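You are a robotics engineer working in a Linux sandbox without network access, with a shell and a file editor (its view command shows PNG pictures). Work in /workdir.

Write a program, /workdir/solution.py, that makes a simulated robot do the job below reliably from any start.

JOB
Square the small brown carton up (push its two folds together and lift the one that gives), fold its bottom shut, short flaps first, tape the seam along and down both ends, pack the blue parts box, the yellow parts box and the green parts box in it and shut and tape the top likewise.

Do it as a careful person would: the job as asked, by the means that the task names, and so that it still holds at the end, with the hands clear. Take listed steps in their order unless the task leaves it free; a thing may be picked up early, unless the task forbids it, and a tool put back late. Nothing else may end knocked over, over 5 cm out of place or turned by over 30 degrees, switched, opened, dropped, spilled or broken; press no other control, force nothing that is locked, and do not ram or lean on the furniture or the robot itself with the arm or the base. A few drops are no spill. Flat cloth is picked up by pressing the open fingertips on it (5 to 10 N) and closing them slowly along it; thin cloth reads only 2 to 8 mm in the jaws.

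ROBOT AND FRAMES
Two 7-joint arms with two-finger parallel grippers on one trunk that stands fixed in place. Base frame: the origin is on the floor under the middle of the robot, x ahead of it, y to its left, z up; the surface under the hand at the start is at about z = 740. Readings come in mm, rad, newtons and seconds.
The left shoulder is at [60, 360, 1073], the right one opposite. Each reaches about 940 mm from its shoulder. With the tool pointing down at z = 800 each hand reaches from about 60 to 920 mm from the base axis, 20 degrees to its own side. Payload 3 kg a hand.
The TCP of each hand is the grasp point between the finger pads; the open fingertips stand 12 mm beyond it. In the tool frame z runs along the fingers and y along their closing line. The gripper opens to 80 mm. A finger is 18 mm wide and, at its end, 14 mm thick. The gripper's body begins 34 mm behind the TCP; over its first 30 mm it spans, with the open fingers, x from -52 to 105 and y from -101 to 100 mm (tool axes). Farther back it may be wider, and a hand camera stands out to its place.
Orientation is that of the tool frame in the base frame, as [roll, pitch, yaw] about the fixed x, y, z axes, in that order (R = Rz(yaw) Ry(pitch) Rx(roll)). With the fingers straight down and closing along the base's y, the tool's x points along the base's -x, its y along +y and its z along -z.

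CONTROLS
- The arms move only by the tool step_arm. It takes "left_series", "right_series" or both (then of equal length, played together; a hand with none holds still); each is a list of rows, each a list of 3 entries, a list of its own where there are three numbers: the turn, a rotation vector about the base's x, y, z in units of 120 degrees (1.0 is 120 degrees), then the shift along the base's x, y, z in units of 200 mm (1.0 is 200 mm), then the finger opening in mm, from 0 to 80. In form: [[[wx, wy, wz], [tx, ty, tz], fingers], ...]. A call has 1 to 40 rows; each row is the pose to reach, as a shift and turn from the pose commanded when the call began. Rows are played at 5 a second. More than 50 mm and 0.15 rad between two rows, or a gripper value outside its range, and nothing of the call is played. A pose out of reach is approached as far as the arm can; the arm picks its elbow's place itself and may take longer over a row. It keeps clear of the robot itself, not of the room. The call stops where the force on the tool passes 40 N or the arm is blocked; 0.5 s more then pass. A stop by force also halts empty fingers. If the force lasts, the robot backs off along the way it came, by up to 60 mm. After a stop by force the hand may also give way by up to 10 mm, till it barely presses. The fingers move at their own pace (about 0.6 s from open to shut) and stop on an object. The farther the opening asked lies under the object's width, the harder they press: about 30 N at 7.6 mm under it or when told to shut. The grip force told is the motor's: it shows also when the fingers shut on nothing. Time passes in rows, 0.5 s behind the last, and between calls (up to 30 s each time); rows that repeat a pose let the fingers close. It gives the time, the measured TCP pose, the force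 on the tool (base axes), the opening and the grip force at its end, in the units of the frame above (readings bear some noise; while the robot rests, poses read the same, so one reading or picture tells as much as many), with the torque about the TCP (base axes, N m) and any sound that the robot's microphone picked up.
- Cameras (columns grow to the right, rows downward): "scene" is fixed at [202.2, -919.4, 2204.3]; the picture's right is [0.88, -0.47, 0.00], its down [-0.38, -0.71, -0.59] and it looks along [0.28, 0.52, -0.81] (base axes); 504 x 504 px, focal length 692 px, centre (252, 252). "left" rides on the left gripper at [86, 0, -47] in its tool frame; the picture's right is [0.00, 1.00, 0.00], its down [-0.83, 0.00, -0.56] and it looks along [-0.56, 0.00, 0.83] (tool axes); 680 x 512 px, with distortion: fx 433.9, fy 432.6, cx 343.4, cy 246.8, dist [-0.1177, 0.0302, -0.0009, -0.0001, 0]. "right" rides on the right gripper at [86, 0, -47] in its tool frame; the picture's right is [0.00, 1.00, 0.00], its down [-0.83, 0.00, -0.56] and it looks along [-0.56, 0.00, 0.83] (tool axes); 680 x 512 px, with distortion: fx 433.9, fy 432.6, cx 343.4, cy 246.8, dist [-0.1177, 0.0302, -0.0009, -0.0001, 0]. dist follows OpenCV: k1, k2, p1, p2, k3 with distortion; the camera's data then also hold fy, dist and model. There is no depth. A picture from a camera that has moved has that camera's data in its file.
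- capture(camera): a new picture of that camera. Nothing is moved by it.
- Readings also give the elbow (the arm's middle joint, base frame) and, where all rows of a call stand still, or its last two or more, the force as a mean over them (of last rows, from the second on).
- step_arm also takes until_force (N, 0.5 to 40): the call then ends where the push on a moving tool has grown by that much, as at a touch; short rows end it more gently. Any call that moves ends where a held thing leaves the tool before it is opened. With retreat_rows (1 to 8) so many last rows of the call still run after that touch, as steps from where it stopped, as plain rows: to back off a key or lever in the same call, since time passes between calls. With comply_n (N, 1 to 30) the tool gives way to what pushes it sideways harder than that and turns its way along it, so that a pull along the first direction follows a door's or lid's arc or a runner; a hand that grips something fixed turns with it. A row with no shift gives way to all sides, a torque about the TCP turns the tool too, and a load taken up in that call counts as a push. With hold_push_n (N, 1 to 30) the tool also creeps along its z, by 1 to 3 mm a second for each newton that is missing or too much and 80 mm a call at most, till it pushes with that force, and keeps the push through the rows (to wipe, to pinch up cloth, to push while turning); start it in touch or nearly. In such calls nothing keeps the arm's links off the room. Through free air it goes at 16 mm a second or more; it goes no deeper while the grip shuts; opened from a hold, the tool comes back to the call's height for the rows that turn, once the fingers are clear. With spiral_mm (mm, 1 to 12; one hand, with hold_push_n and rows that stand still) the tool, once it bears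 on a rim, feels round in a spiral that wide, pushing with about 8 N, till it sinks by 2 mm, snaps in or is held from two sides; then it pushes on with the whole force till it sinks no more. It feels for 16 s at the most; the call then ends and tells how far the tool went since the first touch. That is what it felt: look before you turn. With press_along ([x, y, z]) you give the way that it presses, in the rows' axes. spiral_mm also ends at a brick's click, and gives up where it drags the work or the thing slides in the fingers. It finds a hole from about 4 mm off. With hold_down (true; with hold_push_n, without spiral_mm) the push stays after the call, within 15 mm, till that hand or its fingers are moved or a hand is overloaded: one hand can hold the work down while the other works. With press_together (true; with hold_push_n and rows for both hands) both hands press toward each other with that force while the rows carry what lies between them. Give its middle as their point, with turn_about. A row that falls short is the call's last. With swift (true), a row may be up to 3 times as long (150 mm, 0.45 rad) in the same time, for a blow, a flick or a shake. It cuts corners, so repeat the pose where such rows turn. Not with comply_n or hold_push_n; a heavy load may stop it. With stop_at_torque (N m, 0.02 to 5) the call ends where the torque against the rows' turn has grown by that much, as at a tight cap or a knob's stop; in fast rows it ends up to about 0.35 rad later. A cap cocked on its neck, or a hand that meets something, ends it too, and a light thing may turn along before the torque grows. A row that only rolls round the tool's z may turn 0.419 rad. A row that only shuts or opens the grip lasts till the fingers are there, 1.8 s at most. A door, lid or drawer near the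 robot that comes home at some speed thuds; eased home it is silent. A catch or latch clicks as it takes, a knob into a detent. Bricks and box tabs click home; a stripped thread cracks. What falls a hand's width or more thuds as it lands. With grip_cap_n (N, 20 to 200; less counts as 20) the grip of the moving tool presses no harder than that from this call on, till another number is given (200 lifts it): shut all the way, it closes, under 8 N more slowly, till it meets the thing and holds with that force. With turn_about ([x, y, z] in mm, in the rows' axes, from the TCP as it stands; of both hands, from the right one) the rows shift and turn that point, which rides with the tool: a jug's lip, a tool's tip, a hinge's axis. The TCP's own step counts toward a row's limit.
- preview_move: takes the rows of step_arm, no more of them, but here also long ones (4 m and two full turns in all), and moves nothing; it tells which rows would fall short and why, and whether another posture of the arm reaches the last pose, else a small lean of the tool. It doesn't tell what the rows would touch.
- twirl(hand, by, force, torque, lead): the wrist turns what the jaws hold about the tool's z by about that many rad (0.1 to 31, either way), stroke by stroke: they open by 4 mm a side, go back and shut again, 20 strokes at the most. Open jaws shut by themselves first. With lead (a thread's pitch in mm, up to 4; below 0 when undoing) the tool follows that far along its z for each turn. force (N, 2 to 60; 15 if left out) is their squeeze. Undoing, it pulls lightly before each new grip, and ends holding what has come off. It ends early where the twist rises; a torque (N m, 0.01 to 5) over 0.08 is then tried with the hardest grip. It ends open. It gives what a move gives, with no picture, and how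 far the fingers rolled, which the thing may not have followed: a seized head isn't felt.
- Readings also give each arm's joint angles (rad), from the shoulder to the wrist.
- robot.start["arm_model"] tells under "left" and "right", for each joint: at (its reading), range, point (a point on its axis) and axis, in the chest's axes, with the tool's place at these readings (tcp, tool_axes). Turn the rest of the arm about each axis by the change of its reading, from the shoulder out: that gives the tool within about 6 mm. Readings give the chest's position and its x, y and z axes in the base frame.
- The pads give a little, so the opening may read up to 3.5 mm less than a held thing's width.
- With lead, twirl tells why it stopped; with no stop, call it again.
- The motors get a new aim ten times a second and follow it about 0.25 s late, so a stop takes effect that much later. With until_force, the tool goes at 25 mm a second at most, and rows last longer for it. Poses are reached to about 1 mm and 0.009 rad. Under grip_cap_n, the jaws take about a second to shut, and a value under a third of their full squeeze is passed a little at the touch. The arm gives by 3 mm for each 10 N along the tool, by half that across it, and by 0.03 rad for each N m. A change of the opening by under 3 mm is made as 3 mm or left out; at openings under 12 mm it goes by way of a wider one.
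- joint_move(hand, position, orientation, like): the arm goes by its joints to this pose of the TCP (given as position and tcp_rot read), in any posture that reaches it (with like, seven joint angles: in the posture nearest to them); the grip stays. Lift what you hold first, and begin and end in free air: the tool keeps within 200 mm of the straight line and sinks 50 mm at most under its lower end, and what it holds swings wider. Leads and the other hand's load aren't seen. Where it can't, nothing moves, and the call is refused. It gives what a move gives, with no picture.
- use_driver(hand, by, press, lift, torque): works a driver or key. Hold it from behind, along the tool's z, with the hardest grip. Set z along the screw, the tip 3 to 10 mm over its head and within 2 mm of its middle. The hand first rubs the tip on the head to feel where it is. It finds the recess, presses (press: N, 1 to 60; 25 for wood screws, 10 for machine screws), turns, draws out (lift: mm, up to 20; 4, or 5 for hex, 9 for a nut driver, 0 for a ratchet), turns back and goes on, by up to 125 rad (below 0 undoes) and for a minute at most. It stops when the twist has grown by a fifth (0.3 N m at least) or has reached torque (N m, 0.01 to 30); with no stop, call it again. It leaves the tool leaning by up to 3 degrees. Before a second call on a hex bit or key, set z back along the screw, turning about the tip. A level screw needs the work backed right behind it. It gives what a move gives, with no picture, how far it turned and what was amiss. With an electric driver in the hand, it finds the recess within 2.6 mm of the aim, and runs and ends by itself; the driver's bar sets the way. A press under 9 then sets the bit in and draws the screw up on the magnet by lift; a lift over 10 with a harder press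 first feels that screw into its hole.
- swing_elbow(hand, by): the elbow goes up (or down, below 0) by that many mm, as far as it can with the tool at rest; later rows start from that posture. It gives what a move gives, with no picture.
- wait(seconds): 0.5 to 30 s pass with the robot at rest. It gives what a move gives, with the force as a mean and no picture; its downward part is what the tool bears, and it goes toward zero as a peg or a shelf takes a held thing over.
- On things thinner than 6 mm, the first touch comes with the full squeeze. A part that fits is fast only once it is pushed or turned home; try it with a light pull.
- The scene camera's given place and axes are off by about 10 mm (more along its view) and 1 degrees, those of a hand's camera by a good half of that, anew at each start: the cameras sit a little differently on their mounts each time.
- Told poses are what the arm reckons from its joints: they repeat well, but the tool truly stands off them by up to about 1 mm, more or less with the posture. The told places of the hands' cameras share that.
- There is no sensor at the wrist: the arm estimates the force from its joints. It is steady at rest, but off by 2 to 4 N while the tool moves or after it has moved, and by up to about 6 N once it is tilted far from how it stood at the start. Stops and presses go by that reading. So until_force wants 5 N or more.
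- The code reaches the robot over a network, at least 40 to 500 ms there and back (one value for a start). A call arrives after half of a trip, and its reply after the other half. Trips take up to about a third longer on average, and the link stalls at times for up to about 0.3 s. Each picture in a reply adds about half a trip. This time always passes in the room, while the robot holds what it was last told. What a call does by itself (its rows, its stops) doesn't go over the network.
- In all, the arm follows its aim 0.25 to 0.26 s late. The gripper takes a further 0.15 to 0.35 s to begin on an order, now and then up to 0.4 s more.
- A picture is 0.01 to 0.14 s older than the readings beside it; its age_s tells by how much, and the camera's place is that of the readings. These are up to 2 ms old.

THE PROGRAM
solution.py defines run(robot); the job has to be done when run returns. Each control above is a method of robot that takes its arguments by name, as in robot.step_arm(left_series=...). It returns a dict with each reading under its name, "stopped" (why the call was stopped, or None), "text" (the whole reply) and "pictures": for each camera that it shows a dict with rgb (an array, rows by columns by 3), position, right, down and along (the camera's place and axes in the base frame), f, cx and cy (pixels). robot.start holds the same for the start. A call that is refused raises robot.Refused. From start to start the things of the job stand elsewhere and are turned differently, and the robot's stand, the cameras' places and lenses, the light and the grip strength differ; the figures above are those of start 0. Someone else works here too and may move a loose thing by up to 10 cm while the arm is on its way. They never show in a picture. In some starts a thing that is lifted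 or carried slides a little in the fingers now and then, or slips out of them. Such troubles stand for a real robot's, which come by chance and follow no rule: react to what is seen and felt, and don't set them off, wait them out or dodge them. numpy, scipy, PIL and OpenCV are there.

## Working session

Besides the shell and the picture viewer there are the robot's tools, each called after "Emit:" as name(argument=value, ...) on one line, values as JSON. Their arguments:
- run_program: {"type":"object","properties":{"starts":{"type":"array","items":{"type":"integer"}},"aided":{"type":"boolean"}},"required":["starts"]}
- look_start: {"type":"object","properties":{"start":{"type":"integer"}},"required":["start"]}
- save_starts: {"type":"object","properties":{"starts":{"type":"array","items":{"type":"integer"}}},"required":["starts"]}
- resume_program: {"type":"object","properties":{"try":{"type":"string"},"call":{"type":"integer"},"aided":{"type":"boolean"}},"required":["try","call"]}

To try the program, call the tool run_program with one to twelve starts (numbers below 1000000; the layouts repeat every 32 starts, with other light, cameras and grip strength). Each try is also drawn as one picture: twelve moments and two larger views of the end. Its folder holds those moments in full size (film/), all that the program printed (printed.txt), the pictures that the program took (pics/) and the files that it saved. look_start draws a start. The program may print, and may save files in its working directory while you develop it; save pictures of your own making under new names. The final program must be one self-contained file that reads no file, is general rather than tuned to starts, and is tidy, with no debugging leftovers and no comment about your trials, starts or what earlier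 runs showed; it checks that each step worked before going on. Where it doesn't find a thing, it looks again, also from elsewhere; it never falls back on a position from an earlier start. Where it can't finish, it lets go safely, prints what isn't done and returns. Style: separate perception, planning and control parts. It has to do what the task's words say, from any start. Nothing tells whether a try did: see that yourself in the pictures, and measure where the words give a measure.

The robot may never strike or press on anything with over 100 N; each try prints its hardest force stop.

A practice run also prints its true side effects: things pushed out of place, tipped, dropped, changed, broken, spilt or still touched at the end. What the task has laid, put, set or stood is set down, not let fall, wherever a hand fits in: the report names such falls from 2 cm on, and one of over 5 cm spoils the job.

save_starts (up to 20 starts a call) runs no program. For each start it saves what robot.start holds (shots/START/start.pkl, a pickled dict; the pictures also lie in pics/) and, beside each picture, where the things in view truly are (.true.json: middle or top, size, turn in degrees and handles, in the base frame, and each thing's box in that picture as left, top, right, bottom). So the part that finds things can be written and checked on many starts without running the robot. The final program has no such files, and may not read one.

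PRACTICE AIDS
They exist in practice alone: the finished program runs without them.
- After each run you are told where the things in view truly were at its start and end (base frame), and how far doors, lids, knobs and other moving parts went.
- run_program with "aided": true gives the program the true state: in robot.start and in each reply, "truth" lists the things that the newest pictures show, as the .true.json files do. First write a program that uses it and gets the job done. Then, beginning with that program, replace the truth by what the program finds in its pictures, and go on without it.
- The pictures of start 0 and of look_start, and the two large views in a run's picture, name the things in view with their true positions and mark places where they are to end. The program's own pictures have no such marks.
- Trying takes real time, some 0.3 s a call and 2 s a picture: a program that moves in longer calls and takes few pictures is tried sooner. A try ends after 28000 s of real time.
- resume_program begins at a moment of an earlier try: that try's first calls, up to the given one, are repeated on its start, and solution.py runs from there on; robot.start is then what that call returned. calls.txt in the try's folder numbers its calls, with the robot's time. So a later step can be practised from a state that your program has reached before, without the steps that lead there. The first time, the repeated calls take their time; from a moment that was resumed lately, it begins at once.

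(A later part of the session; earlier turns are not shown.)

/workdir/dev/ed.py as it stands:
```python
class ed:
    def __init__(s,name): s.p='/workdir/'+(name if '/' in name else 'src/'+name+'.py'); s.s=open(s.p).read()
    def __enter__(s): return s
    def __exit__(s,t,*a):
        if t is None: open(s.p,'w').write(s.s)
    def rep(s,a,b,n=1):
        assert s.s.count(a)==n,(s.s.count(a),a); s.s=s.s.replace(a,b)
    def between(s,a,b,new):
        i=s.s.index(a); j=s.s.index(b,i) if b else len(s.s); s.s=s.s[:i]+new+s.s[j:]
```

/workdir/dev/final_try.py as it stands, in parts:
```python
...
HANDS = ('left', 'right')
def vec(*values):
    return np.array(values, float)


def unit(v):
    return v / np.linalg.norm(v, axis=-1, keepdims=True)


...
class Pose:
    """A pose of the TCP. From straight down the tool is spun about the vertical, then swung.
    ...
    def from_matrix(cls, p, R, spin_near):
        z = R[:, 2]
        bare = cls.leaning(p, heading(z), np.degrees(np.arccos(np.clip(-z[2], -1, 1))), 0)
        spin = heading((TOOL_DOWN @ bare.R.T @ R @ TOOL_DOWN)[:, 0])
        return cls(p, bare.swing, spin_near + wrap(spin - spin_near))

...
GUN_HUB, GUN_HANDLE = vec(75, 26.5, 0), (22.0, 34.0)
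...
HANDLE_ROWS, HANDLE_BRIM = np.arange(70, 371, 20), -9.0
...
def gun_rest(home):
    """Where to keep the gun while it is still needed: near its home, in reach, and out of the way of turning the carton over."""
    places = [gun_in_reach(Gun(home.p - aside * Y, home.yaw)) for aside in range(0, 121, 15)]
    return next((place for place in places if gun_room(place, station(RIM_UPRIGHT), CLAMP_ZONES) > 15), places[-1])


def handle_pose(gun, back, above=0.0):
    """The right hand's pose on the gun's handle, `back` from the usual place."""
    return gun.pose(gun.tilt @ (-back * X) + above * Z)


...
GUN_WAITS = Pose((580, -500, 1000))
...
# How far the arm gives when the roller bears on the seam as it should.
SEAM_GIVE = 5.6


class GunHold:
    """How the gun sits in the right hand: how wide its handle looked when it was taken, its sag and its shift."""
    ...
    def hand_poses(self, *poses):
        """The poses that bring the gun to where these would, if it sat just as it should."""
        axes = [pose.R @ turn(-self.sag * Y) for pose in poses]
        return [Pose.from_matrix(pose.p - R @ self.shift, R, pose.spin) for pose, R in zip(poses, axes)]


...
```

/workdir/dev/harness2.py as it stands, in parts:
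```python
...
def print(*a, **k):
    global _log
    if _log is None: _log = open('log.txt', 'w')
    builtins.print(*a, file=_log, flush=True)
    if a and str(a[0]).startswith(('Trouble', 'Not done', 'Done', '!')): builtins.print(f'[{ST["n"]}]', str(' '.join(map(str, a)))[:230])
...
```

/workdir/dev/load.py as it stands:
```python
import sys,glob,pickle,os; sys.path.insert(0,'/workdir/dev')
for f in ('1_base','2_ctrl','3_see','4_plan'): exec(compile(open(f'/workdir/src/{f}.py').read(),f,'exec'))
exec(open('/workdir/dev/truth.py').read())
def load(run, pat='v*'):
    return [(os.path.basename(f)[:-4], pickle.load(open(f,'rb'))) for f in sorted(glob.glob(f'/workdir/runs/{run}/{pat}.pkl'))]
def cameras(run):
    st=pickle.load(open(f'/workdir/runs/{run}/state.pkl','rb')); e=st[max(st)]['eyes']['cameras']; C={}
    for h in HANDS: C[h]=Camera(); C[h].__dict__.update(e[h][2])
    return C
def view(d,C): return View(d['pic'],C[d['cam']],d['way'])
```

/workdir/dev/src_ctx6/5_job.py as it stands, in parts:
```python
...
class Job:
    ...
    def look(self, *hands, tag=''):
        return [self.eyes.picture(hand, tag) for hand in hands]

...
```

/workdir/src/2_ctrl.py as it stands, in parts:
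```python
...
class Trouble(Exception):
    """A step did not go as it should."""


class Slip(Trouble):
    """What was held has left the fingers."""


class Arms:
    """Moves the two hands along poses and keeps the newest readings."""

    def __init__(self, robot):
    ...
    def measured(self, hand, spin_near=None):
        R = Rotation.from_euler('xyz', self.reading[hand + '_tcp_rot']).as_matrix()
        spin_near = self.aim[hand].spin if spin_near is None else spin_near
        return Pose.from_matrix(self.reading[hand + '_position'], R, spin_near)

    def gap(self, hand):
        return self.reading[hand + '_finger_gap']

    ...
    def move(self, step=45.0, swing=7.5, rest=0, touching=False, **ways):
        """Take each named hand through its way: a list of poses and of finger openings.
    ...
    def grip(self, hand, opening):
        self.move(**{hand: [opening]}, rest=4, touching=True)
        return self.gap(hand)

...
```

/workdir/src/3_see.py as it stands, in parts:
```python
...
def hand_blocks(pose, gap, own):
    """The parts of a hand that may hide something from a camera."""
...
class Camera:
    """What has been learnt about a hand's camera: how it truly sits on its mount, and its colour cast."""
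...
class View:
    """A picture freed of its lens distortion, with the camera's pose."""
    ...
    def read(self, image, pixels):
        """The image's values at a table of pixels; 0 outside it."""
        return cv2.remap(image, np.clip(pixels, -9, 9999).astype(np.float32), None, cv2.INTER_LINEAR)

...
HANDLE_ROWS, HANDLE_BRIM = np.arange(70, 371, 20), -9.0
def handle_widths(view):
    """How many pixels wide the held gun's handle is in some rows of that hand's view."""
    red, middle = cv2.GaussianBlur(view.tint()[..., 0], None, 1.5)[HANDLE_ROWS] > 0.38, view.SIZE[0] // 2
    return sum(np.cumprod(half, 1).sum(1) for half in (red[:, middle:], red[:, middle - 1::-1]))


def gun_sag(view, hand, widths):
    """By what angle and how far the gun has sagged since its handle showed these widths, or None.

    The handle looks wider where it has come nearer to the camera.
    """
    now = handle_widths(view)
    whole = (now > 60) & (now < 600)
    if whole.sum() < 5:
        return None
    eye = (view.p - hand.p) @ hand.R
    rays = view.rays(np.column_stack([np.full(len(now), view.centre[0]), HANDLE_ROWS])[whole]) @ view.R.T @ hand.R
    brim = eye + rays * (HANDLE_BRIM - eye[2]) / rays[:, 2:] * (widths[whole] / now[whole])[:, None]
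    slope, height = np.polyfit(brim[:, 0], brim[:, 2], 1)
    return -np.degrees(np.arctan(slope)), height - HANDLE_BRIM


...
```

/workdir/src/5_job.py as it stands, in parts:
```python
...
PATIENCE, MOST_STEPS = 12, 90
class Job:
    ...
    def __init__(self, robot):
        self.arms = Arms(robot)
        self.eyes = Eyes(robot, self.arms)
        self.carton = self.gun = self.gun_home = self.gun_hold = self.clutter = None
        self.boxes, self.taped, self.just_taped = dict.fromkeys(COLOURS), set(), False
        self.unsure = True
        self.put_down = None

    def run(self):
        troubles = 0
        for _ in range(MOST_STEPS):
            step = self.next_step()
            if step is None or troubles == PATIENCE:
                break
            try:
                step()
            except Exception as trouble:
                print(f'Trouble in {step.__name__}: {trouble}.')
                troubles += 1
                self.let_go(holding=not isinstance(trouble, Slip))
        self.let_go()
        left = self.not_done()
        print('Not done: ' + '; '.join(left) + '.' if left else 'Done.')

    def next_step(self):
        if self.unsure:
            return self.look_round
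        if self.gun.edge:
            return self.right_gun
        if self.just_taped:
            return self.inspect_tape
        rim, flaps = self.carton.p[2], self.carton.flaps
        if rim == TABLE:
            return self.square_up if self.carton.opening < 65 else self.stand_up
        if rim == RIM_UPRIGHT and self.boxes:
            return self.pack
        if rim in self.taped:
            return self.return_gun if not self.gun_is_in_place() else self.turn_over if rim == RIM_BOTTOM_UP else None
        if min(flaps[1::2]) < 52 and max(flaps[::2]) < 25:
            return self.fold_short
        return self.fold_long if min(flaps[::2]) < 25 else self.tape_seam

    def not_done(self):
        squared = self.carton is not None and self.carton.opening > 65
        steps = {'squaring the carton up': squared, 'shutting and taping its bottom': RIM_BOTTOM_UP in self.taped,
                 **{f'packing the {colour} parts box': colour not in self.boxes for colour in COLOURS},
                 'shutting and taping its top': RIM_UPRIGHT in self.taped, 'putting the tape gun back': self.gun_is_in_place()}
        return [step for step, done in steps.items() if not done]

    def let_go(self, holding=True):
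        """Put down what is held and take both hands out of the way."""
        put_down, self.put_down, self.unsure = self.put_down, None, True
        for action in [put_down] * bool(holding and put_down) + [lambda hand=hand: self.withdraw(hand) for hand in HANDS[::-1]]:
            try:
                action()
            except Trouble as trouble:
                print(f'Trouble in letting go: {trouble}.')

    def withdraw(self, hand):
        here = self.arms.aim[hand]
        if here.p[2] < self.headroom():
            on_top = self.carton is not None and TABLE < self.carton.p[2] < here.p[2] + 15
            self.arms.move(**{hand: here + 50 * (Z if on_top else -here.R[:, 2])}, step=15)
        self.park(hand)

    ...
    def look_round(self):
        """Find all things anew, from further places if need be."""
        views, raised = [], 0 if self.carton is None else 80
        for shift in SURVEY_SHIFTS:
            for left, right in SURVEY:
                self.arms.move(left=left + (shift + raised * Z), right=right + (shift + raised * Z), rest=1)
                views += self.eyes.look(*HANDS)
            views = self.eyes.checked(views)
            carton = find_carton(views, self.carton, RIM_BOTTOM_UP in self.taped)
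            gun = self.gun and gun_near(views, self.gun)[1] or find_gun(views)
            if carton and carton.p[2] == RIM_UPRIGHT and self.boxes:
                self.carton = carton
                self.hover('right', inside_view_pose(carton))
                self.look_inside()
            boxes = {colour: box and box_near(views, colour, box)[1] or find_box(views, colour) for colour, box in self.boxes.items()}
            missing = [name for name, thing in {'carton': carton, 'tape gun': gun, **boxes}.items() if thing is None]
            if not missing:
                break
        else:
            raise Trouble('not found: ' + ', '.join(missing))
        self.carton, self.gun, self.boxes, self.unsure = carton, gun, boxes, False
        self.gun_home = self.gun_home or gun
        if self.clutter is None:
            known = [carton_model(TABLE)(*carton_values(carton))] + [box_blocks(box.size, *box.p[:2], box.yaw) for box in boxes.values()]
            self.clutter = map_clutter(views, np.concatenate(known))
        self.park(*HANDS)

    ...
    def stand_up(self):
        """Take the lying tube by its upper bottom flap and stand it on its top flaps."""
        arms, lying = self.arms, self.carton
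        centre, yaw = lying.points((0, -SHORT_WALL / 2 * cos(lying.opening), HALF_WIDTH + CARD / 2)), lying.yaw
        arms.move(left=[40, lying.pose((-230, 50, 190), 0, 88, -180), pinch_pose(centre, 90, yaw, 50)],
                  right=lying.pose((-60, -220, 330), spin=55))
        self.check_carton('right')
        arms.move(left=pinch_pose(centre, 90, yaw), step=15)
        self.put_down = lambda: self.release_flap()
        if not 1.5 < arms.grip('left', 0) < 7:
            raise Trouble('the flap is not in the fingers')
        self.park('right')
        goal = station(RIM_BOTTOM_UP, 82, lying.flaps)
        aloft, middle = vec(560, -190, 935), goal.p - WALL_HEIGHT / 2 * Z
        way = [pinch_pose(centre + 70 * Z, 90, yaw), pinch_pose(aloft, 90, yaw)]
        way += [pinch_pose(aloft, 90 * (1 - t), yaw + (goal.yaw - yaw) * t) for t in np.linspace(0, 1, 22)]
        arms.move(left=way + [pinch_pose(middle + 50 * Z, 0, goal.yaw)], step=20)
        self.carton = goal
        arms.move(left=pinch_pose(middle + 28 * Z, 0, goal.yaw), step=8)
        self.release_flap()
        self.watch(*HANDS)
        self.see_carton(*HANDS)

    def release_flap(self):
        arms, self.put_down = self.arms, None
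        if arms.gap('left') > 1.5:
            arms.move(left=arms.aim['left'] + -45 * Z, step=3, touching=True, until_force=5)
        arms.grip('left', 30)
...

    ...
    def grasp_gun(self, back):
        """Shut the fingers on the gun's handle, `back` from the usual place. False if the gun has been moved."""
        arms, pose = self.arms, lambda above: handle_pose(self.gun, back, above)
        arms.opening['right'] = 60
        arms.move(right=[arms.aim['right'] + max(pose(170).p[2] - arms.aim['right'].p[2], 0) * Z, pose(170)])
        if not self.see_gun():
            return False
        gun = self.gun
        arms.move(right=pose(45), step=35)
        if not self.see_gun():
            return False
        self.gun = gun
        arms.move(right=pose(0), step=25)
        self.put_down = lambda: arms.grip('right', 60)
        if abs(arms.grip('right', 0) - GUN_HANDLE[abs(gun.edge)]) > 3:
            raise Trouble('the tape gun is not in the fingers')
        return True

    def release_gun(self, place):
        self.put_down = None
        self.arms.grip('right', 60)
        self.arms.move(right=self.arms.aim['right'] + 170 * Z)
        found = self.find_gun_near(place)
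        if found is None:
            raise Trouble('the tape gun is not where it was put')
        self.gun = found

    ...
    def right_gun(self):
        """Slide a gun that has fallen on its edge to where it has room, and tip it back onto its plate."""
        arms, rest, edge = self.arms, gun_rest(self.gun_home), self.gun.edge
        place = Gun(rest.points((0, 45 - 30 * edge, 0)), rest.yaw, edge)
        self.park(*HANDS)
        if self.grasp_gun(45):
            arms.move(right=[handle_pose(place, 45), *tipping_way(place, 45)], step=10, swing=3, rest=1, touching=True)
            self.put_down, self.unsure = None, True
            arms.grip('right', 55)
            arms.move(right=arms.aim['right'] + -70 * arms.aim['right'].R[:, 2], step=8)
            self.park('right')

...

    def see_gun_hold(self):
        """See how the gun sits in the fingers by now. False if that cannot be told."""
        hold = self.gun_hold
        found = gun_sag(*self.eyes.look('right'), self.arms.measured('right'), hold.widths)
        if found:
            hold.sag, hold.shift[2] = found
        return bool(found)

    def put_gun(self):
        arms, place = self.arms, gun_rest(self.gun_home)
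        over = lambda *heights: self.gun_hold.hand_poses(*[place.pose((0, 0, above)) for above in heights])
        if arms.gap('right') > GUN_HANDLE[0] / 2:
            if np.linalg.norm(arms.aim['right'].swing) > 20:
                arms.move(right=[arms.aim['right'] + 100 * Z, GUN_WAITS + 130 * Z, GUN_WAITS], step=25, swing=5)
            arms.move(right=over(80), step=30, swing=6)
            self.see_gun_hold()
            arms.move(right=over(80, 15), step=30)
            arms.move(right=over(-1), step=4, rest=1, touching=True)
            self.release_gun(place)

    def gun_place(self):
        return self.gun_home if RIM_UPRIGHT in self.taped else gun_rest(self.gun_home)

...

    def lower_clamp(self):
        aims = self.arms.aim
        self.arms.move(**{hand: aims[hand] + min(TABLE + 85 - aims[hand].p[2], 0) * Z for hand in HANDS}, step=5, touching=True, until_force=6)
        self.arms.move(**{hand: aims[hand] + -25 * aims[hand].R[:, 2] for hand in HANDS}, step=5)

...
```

View /tmp/m.png

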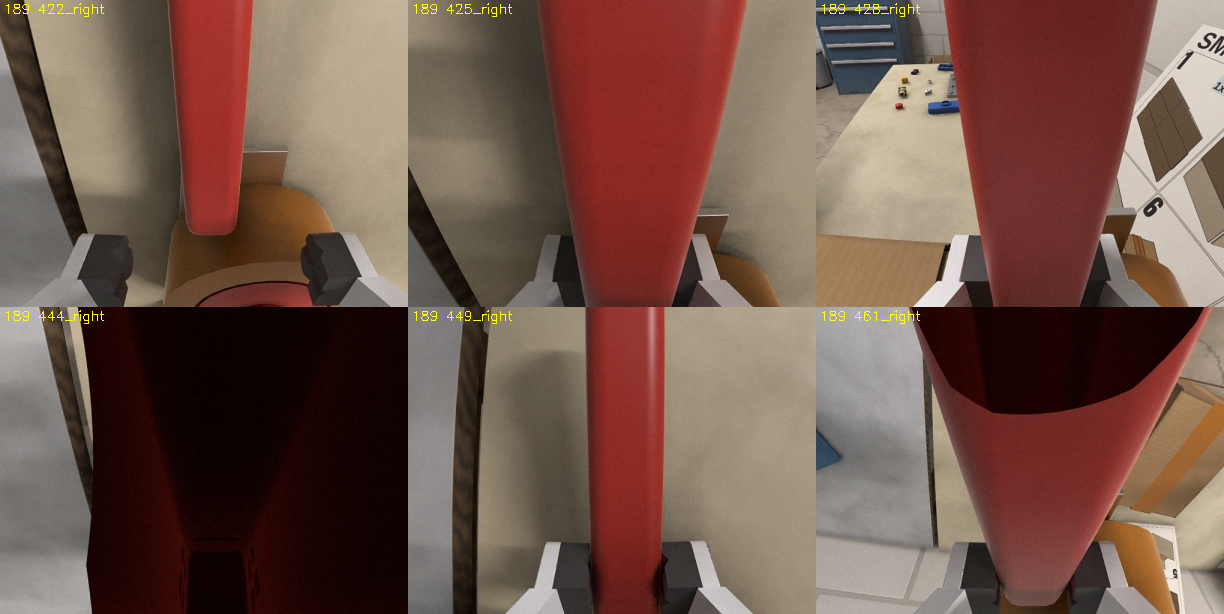

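```bash
cd /workdir; cat >> dev/load.py <<'E'
import json
def pic(run, n, hand='right'):
    f=f'/workdir/runs/{run}/pics/{n:03d}_{hand}'; d=json.load(open(f+'.json')); d['rgb']=cv2.imread(f+'.png')[...,::-1].copy(); return d
def hand_of(d):
    Rc=np.column_stack([d['right'],d['down'],d['along']]); Rt=np.column_stack([(0,1,0),unit(vec(-.83,0,-.56)),unit(vec(-.56,0,.83))])
    u,_,v=np.linalg.svd(Rc@Rt.T); R=u@v; return Pose.from_matrix(np.array(d['position'])-R@vec(86,0,-47),R,0)
def raw_view(run,n,hand='right',gap=22,C=None):
    d=pic(run,n,hand); h=hand_of(d); return View(d,C or Camera(),hand_blocks(h,gap,True)),h
E
cat > /tmp/t.py <<'E'
exec(open('/workdir/dev/load.py').read())
def show(tag,v,h,w):
    now=handle_widths(v); red=v.rgb[HANDLE_ROWS,374:394,0].mean(1)
    print(tag, now[::2], red[::3].round(), gun_sag(v,h,w))
for run,a,bs in (('075_start187',167,(171,189,200)),('075_start189',425,(428,444,449,461,464)),('075_start189',161,(184,))):
    v,h=raw_view(run,a); w=handle_widths(v)
    for b in bs: show(f'{run} {b}',*raw_view(run,b),w)
lo=[]
for run in sorted(glob.glob('/workdir/runs/07[0-4]*')):
    run=os.path.basename(run)
    if not os.path.exists(f'/workdir/runs/{run}/state.pkl'): continue
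    C=cameras(run)
    for n,d in load(run,'v*gun*_r'):
        if 'takegun' in n: w=handle_widths(view(d,C))
        if 'seegunhold' in n:
            v=view(d,C); r=d['reading']; h=Pose.from_matrix(r['right_position'],Rotation.from_euler('xyz',r['right_tcp_rot']).as_matrix(),0)
            s=gun_sag(v,h,w); lo.append(v.rgb[HANDLE_ROWS,374:394,0].mean(1).min())
            if s is None or s[0]>3.5: show(run+n,v,h,w)
print(np.sort(lo).round())
E
python3 /tmp/t.py; python3 - <<'E'
import json,glob
for f in sorted(glob.glob('/workdir/shots/20/pics/*.true.json'))+sorted(glob.glob('/workdir/shots/29/pics/*.true.json')):
    for x in json.load(open(f)) if isinstance(json.load(open(f)),list) else json.load(open(f)).get('things',[]):
        if 'gun' in x['name']: print(f,x)
E
```

```text
075_start187 171 [407 386 364 341 319 297 275 253] [ 93.  96.  96. 102. 107. 106.] (np.float64(5.0594168954409655), np.float64(-0.6027996865694387))
075_start187 189 [635 626 619 597 587 583 583 588] [ 8.  6.  6.  8.  9. 14.] (np.float64(-34.242235334870095), np.float64(-73.89749294973691))
075_start187 200 [640 631 608 595 587 582 582 585] [ 7.  6.  7.  7. 10. 16.] (np.float64(-33.73657308595258), np.float64(-72.87860874072058))
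075_start189 428 [354 338 321 305 289 272 255 236] [107. 110. 111. 112. 113. 113.] (np.float64(0.49208271711056356), np.float64(0.32461319834362))
075_start189 444 [601 593 587 582 579 577 577 579] [10. 10.  9. 10. 12. 19.] (np.float64(-31.96568488292048), np.float64(-67.24002537973126))
075_start189 449 [109 133 131 129 128 126 125 124] [147. 146. 143. 142. 142. 136.] (np.float64(-36.928344214713725), np.float64(16.535133023414588))
075_start189 461 [496 459 424 389 349 312 273 237] [ 23.  24.  25. 113. 119. 116.] (np.float64(19.64783659587093), np.float64(18.301338598586362))
075_start189 464 [607 596 584 522 478 415 356 299] [15. 17. 17. 17. 20. 88.] (np.float64(22.20287639500113), np.float64(15.710152114400465))
075_start189 184 [606 598 591 581 533 497 455 404] [21. 24. 23. 19. 19. 14.] (np.float64(5.613167652743539), np.float64(-8.650832221655566))
073_start146v332_seegunhold_r [317 302 286 269 254 237 221 202] [104. 113. 115. 117. 125. 125.] (np.float64(4.006615876484958), np.float64(0.2301965923884257))
073_start146v348_seegunhold_r [321 305 289 272 255 239 222 204] [154. 155. 151. 148. 150. 144.] (np.float64(4.264673187135349), np.float64(0.4379757594074647))
074_start140v147_seegunhold_r [325 304 284 262 241 221 200 181] [ 74.  80.  86.  98. 101. 107.] (np.float64(11.583781212219403), np.float64(-2.2467297756176006))
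074_start140v431_seegunhold_r [511 468 430 392 354 315 277 239] [21. 21. 22. 65. 84. 99.] (np.float64(19.70782024469935), np.float64(0.2284121191252808))
[ 11.  11.  14.  16.  21.  74.  83.  84.  85.  87.  89.  89.  92.  94.  97.  98.  99.  99. 101. 101. 103. 104. 104. 105. 106. 107. 108. 109. 109. 110. 110. 111. 112.
 114. 115. 116. 117. 117. 118. 118. 120. 120. 121. 122. 122. 122. 123. 123. 124. 124. 124. 127. 127. 128. 128. 132. 133. 133. 134. 136. 138. 138. 139. 139. 140. 142.
 143. 144. 147. 153.]
```

```bash
cd /workdir; sed -i 's/if s is None or s\[0\]>3.5:/if lo[-1]<30:/; /^for run,a,bs/,+2d' /tmp/t.py; python3 /tmp/t.py | head -6
```

```text
070_start120v149_seegunhold_r [525 501 476 452 426 402 378 353] [ 16.  16.  18.  16.  14. 133.] (np.float64(-0.07325555563882852), np.float64(-0.29994484235477614))
070_start120v165_seegunhold_r [579 553 527 501 469 437 409 380] [16. 22. 24. 21. 19. 11.] (np.float64(2.307449146128656), np.float64(0.5286634791955045))
070_start120v482_seegunhold_r [508 486 462 436 413 391 370 345] [ 18.  18.  19.  18.  16. 141.] (np.float64(-0.173084603748972), np.float64(-0.4887318623244745))
070_start120v498_seegunhold_r [587 560 534 508 477 442 412 382] [16. 21. 23. 21. 18. 11.] (np.float64(3.2963730735172647), np.float64(0.7912567517828837))
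074_start140v431_seegunhold_r [511 468 430 392 354 315 277 239] [21. 21. 22. 65. 84. 99.] (np.float64(19.70782024469935), np.float64(0.2284121191252808))
[ 11.  11.  14.  16.  21.  74.  83.  84.  85.  87.  89.  89.  92.  94.  97.  98.  99.  99. 101. 101. 103. 104. 104. 105. 106. 107. 108. 109. 109. 110. 110. 111. 112.
```

```bash
cd /workdir; cat > /tmp/e4.py <<'E'
import sys; sys.path.insert(0,'/workdir/dev')
from ed import ed
with ed('3_see') as f:
    f.rep("""    The handle looks wider where it has come nearer to the camera.
""", """    The handle looks wider where it has come nearer to the camera. Right at the lens it tells nothing.
""")
    f.rep("""    return -np.degrees(np.arctan(slope)), height - HANDLE_BRIM
""", """    angle, drop = -np.degrees(np.arctan(slope)), height - HANDLE_BRIM
    return (angle, drop) if -4 < angle < 25 and -4 < drop < 20 else None
""")
with ed('2_ctrl') as f:
    f.rep('''    """A step did not go as it should."""
''', '''    """A step did not go as it should."""

    weight = 1


class Missing(Trouble):
    """A thing was not found from anywhere."""

    weight = 5
''')
with ed('4_plan') as f:
    f.rep("""SEAM_GIVE = 5.6
""", """SEAM_GIVE = 5.6
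# The most that the hand leans to make up for a gun that has sagged in the fingers.
MOST_SAG = 15.0
""")
with ed('5_job') as f:
    f.between("    def run(self):", "        rim, flaps = self.carton.p[2]", '''    def run(self):
        patience = PATIENCE
        for _ in range(MOST_STEPS):
            step = self.next_step()
            if step is None or patience <= 0:
                break
            try:
                step()
            except Exception as trouble:
                print(f'Trouble in {step.__name__}: {trouble}.')
                patience -= getattr(trouble, 'weight', 1)
                self.let_go(holding=not isinstance(trouble, Slip))
        self.let_go()
        left = self.not_done()
        print('Not done: ' + '; '.join(left) + '.' if left else 'Done.')

    def next_step(self):
        if self.put_down:
            return self.put_down
        if self.unsure:
            return self.look_round
        if self.gun.edge:
            return self.right_gun
        if self.just_taped:
            return self.inspect_tape
''')
    f.between("        put_down, self.put_down, self.unsure = self.put_down", "    def withdraw(self", '''        self.put_down, self.unsure = self.put_down if holding else None, True
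        for action in [self.put_down] * bool(self.put_down) + [functools.partial(self.withdraw, hand) for hand in HANDS[::-1]]:
            try:
                action()
            except Trouble as trouble:
                print(f'Trouble in letting go: {trouble}.')
                if isinstance(trouble, Slip):
                    self.put_down = None

''')
    f.rep("raise Trouble('not found: '", "raise Missing('not found: '")
    f.rep("self.put_down = lambda: self.release_flap()", "self.put_down = self.release_flap")
    f.rep("self.put_down = lambda: arms.grip('right', 60)", "self.put_down = self.open_gun_hand")
    f.rep('''    def release_gun(self, place):
        self.put_down = None
        self.arms.grip('right', 60)
''', '''    def open_gun_hand(self):
        self.put_down = None
        self.arms.grip('right', 55)

    def release_gun(self, place):
        self.open_gun_hand()
''')
    f.rep("""            self.put_down, self.unsure = None, True
            arms.grip('right', 55)
""", """            self.unsure = True
            self.open_gun_hand()
""")
    f.between("    def see_gun_hold(self):", "    def gun_place(self):", '''    def see_gun_hold(self):
        """See how the gun sits in the fingers by now. False if it has sagged too far to work with."""
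        hold = self.gun_hold
        found = gun_sag(*self.eyes.look('right'), self.arms.measured('right'), hold.widths)
        sag, hold.shift[2] = found or (MOST_SAG, hold.shift[2])
        hold.sag = min(sag, MOST_SAG)
        return sag < MOST_SAG

    def put_gun(self):
        arms, place = self.arms, gun_rest(self.gun_home)
        over = lambda above: self.gun_hold.hand_poses(handle_pose(place, 0, above))
        if arms.gap('right') < GUN_HANDLE[0] / 2:
            raise Slip('the tape gun has slipped out')
        if np.linalg.norm(arms.aim['right'].swing) > 20:
            arms.move(right=[arms.aim['right'] + 100 * Z, GUN_WAITS + 130 * Z, GUN_WAITS], step=25, swing=5)
        for above in (110, 50):
            self.see_gun_hold()
            arms.move(right=over(above), step=25, swing=6)
        arms.move(right=over(-1), step=4, rest=1, touching=True, until_force=20)
        self.release_gun(place)

''')
    f.rep("""    def lower_clamp(self):
        aims = self.arms.aim
""", """    def lower_clamp(self):
        aims, self.put_down = self.arms.aim, None
""")
E
python3 /tmp/e4.py; PAT=12 dev/mk.sh; grep -n "put_down" src/5_job.py | cut -c1-150
```

```text
20:        self.put_down = None
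39:        if self.put_down:
40:            return self.put_down
67:        self.put_down, self.unsure = self.put_down if holding else None, True
68:        for action in [self.put_down] * bool(self.put_down) + [functools.partial(self.withdraw, hand) for hand in HANDS[::-1]]:
74:                    self.put_down = None
242:        self.put_down = self.release_flap
258:        arms, self.put_down = self.arms, None
358:        self.put_down = self.open_gun_hand
364:        self.put_down = None
400:                self.gun_hold, self.put_down = GunHold(handle_widths(*self.eyes.look('right')), along), self.put_gun
511:        self.put_down = self.lower_clamp
524:        self.put_down = None
537:        aims, self.put_down = self.arms.aim, None
573:        self.put_down = lambda: self.set_box(hand, taken, box.size)
583:        arms, self.put_down = self.arms, None
637:        self.put_down = None
```

```bash
cd /workdir; ls; ls src dev | head -80; wc -l src/*; cat dev/mk.sh; cat dev/final.py
```

```text
__pycache__
dev
pics
runs
shots
solution.py
src
start0
dev:
ALL
base.py
calib0.py
col.py
crop.py
dry.py
e1.py
e2.py
e3.py
e4.py
e5.py
e6.py
e7.py
ed.py
fake.py
final.py
final_try.py
flaps.py
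guns.pkl
harness.py
harness2.py
kin.py
lay.py
load.py
mk.sh
mk2.sh
mont.py
pics.py
plantest.py
see.py
show.py
slides.py
src_ctx10
src_ctx5
src_ctx6
src_ctx7
src_ctx8
src_ctx9
test_box.py
test_carton.py
test_cast.py
test_gun.py
test_seed.py
test_slide.py
test_tape.py
test_things.py
trk.py
truth.py
truth_eyes.py
walls.py
x1.py
x2.py
x3.py
x4.py
x5.py

src:
1_base.py
2_ctrl.py
3_see.py
4_plan.py
5_job.py
   207 src/1_base.py
   120 src/2_ctrl.py
   605 src/3_see.py
   443 src/4_plan.py
   659 src/5_job.py
  2034 total
#!/bin/bash
# usage: [STOP="a b" STOPN=1 PAT=3 EXTRA=file] mk.sh [run call]
cd /workdir
{ cat src/1_base.py src/2_ctrl.py src/3_see.py src/4_plan.py src/5_job.py dev/truth.py; echo "STOP, STOPN, PATIENCE = '$STOP'.split(), ${STOPN:-1}, ${PAT:-4}"; if [ -n "$1" ]; then echo "RESUME = ('$1', $2)"; else echo "RESUME = None"; fi; cat dev/harness2.py $EXTRA; } > solution.py
python3 -m py_compile solution.py
# builds the final solution.py from src and reports untidy things
import re, ast, collections, sys
s = ''.join(open(f'/workdir/src/{n}.py').read() for n in ('1_base', '2_ctrl', '3_see', '4_plan', '5_job'))
s = ''.join(l for l in s.splitlines(True) if 'INFO' not in l)
open('/workdir/' + (sys.argv[1] if len(sys.argv) > 1 else 'solution.py'), 'w').write(s)
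t = ast.parse(s); used = collections.Counter(); defined = set()
for n in ast.walk(t):
    if isinstance(n, ast.Name): (used.update([n.id]) if isinstance(n.ctx, ast.Load) else defined.add(n.id))
    elif isinstance(n, ast.Attribute): (used.update([n.attr]) if isinstance(n.ctx, ast.Load) else defined.add(n.attr))
    elif isinstance(n, (ast.FunctionDef, ast.ClassDef)): defined.add(n.name)
    elif isinstance(n, ast.arg): defined.add(n.arg)
print('unused', sorted(d for d in defined if not used[d] and d not in ('_', 'run') and not d.startswith('__')))
for f in ast.walk(t):
    if isinstance(f, ast.FunctionDef):
        st = {n.id for n in ast.walk(f) if isinstance(n, ast.Name) and isinstance(n.ctx, ast.Store)} | {a.arg for a in f.args.args}
        ld = {n.id for n in ast.walk(f) if isinstance(n, ast.Name) and isinstance(n.ctx, ast.Load)}
        if st - ld - {'_', 'self'}: print('unused in', f.name, st - ld - {'_'})
L = s.splitlines(); print(len(L), 'lines;', {k: sum(len(l) > k for l in L) for k in (120, 130, 140)})
```

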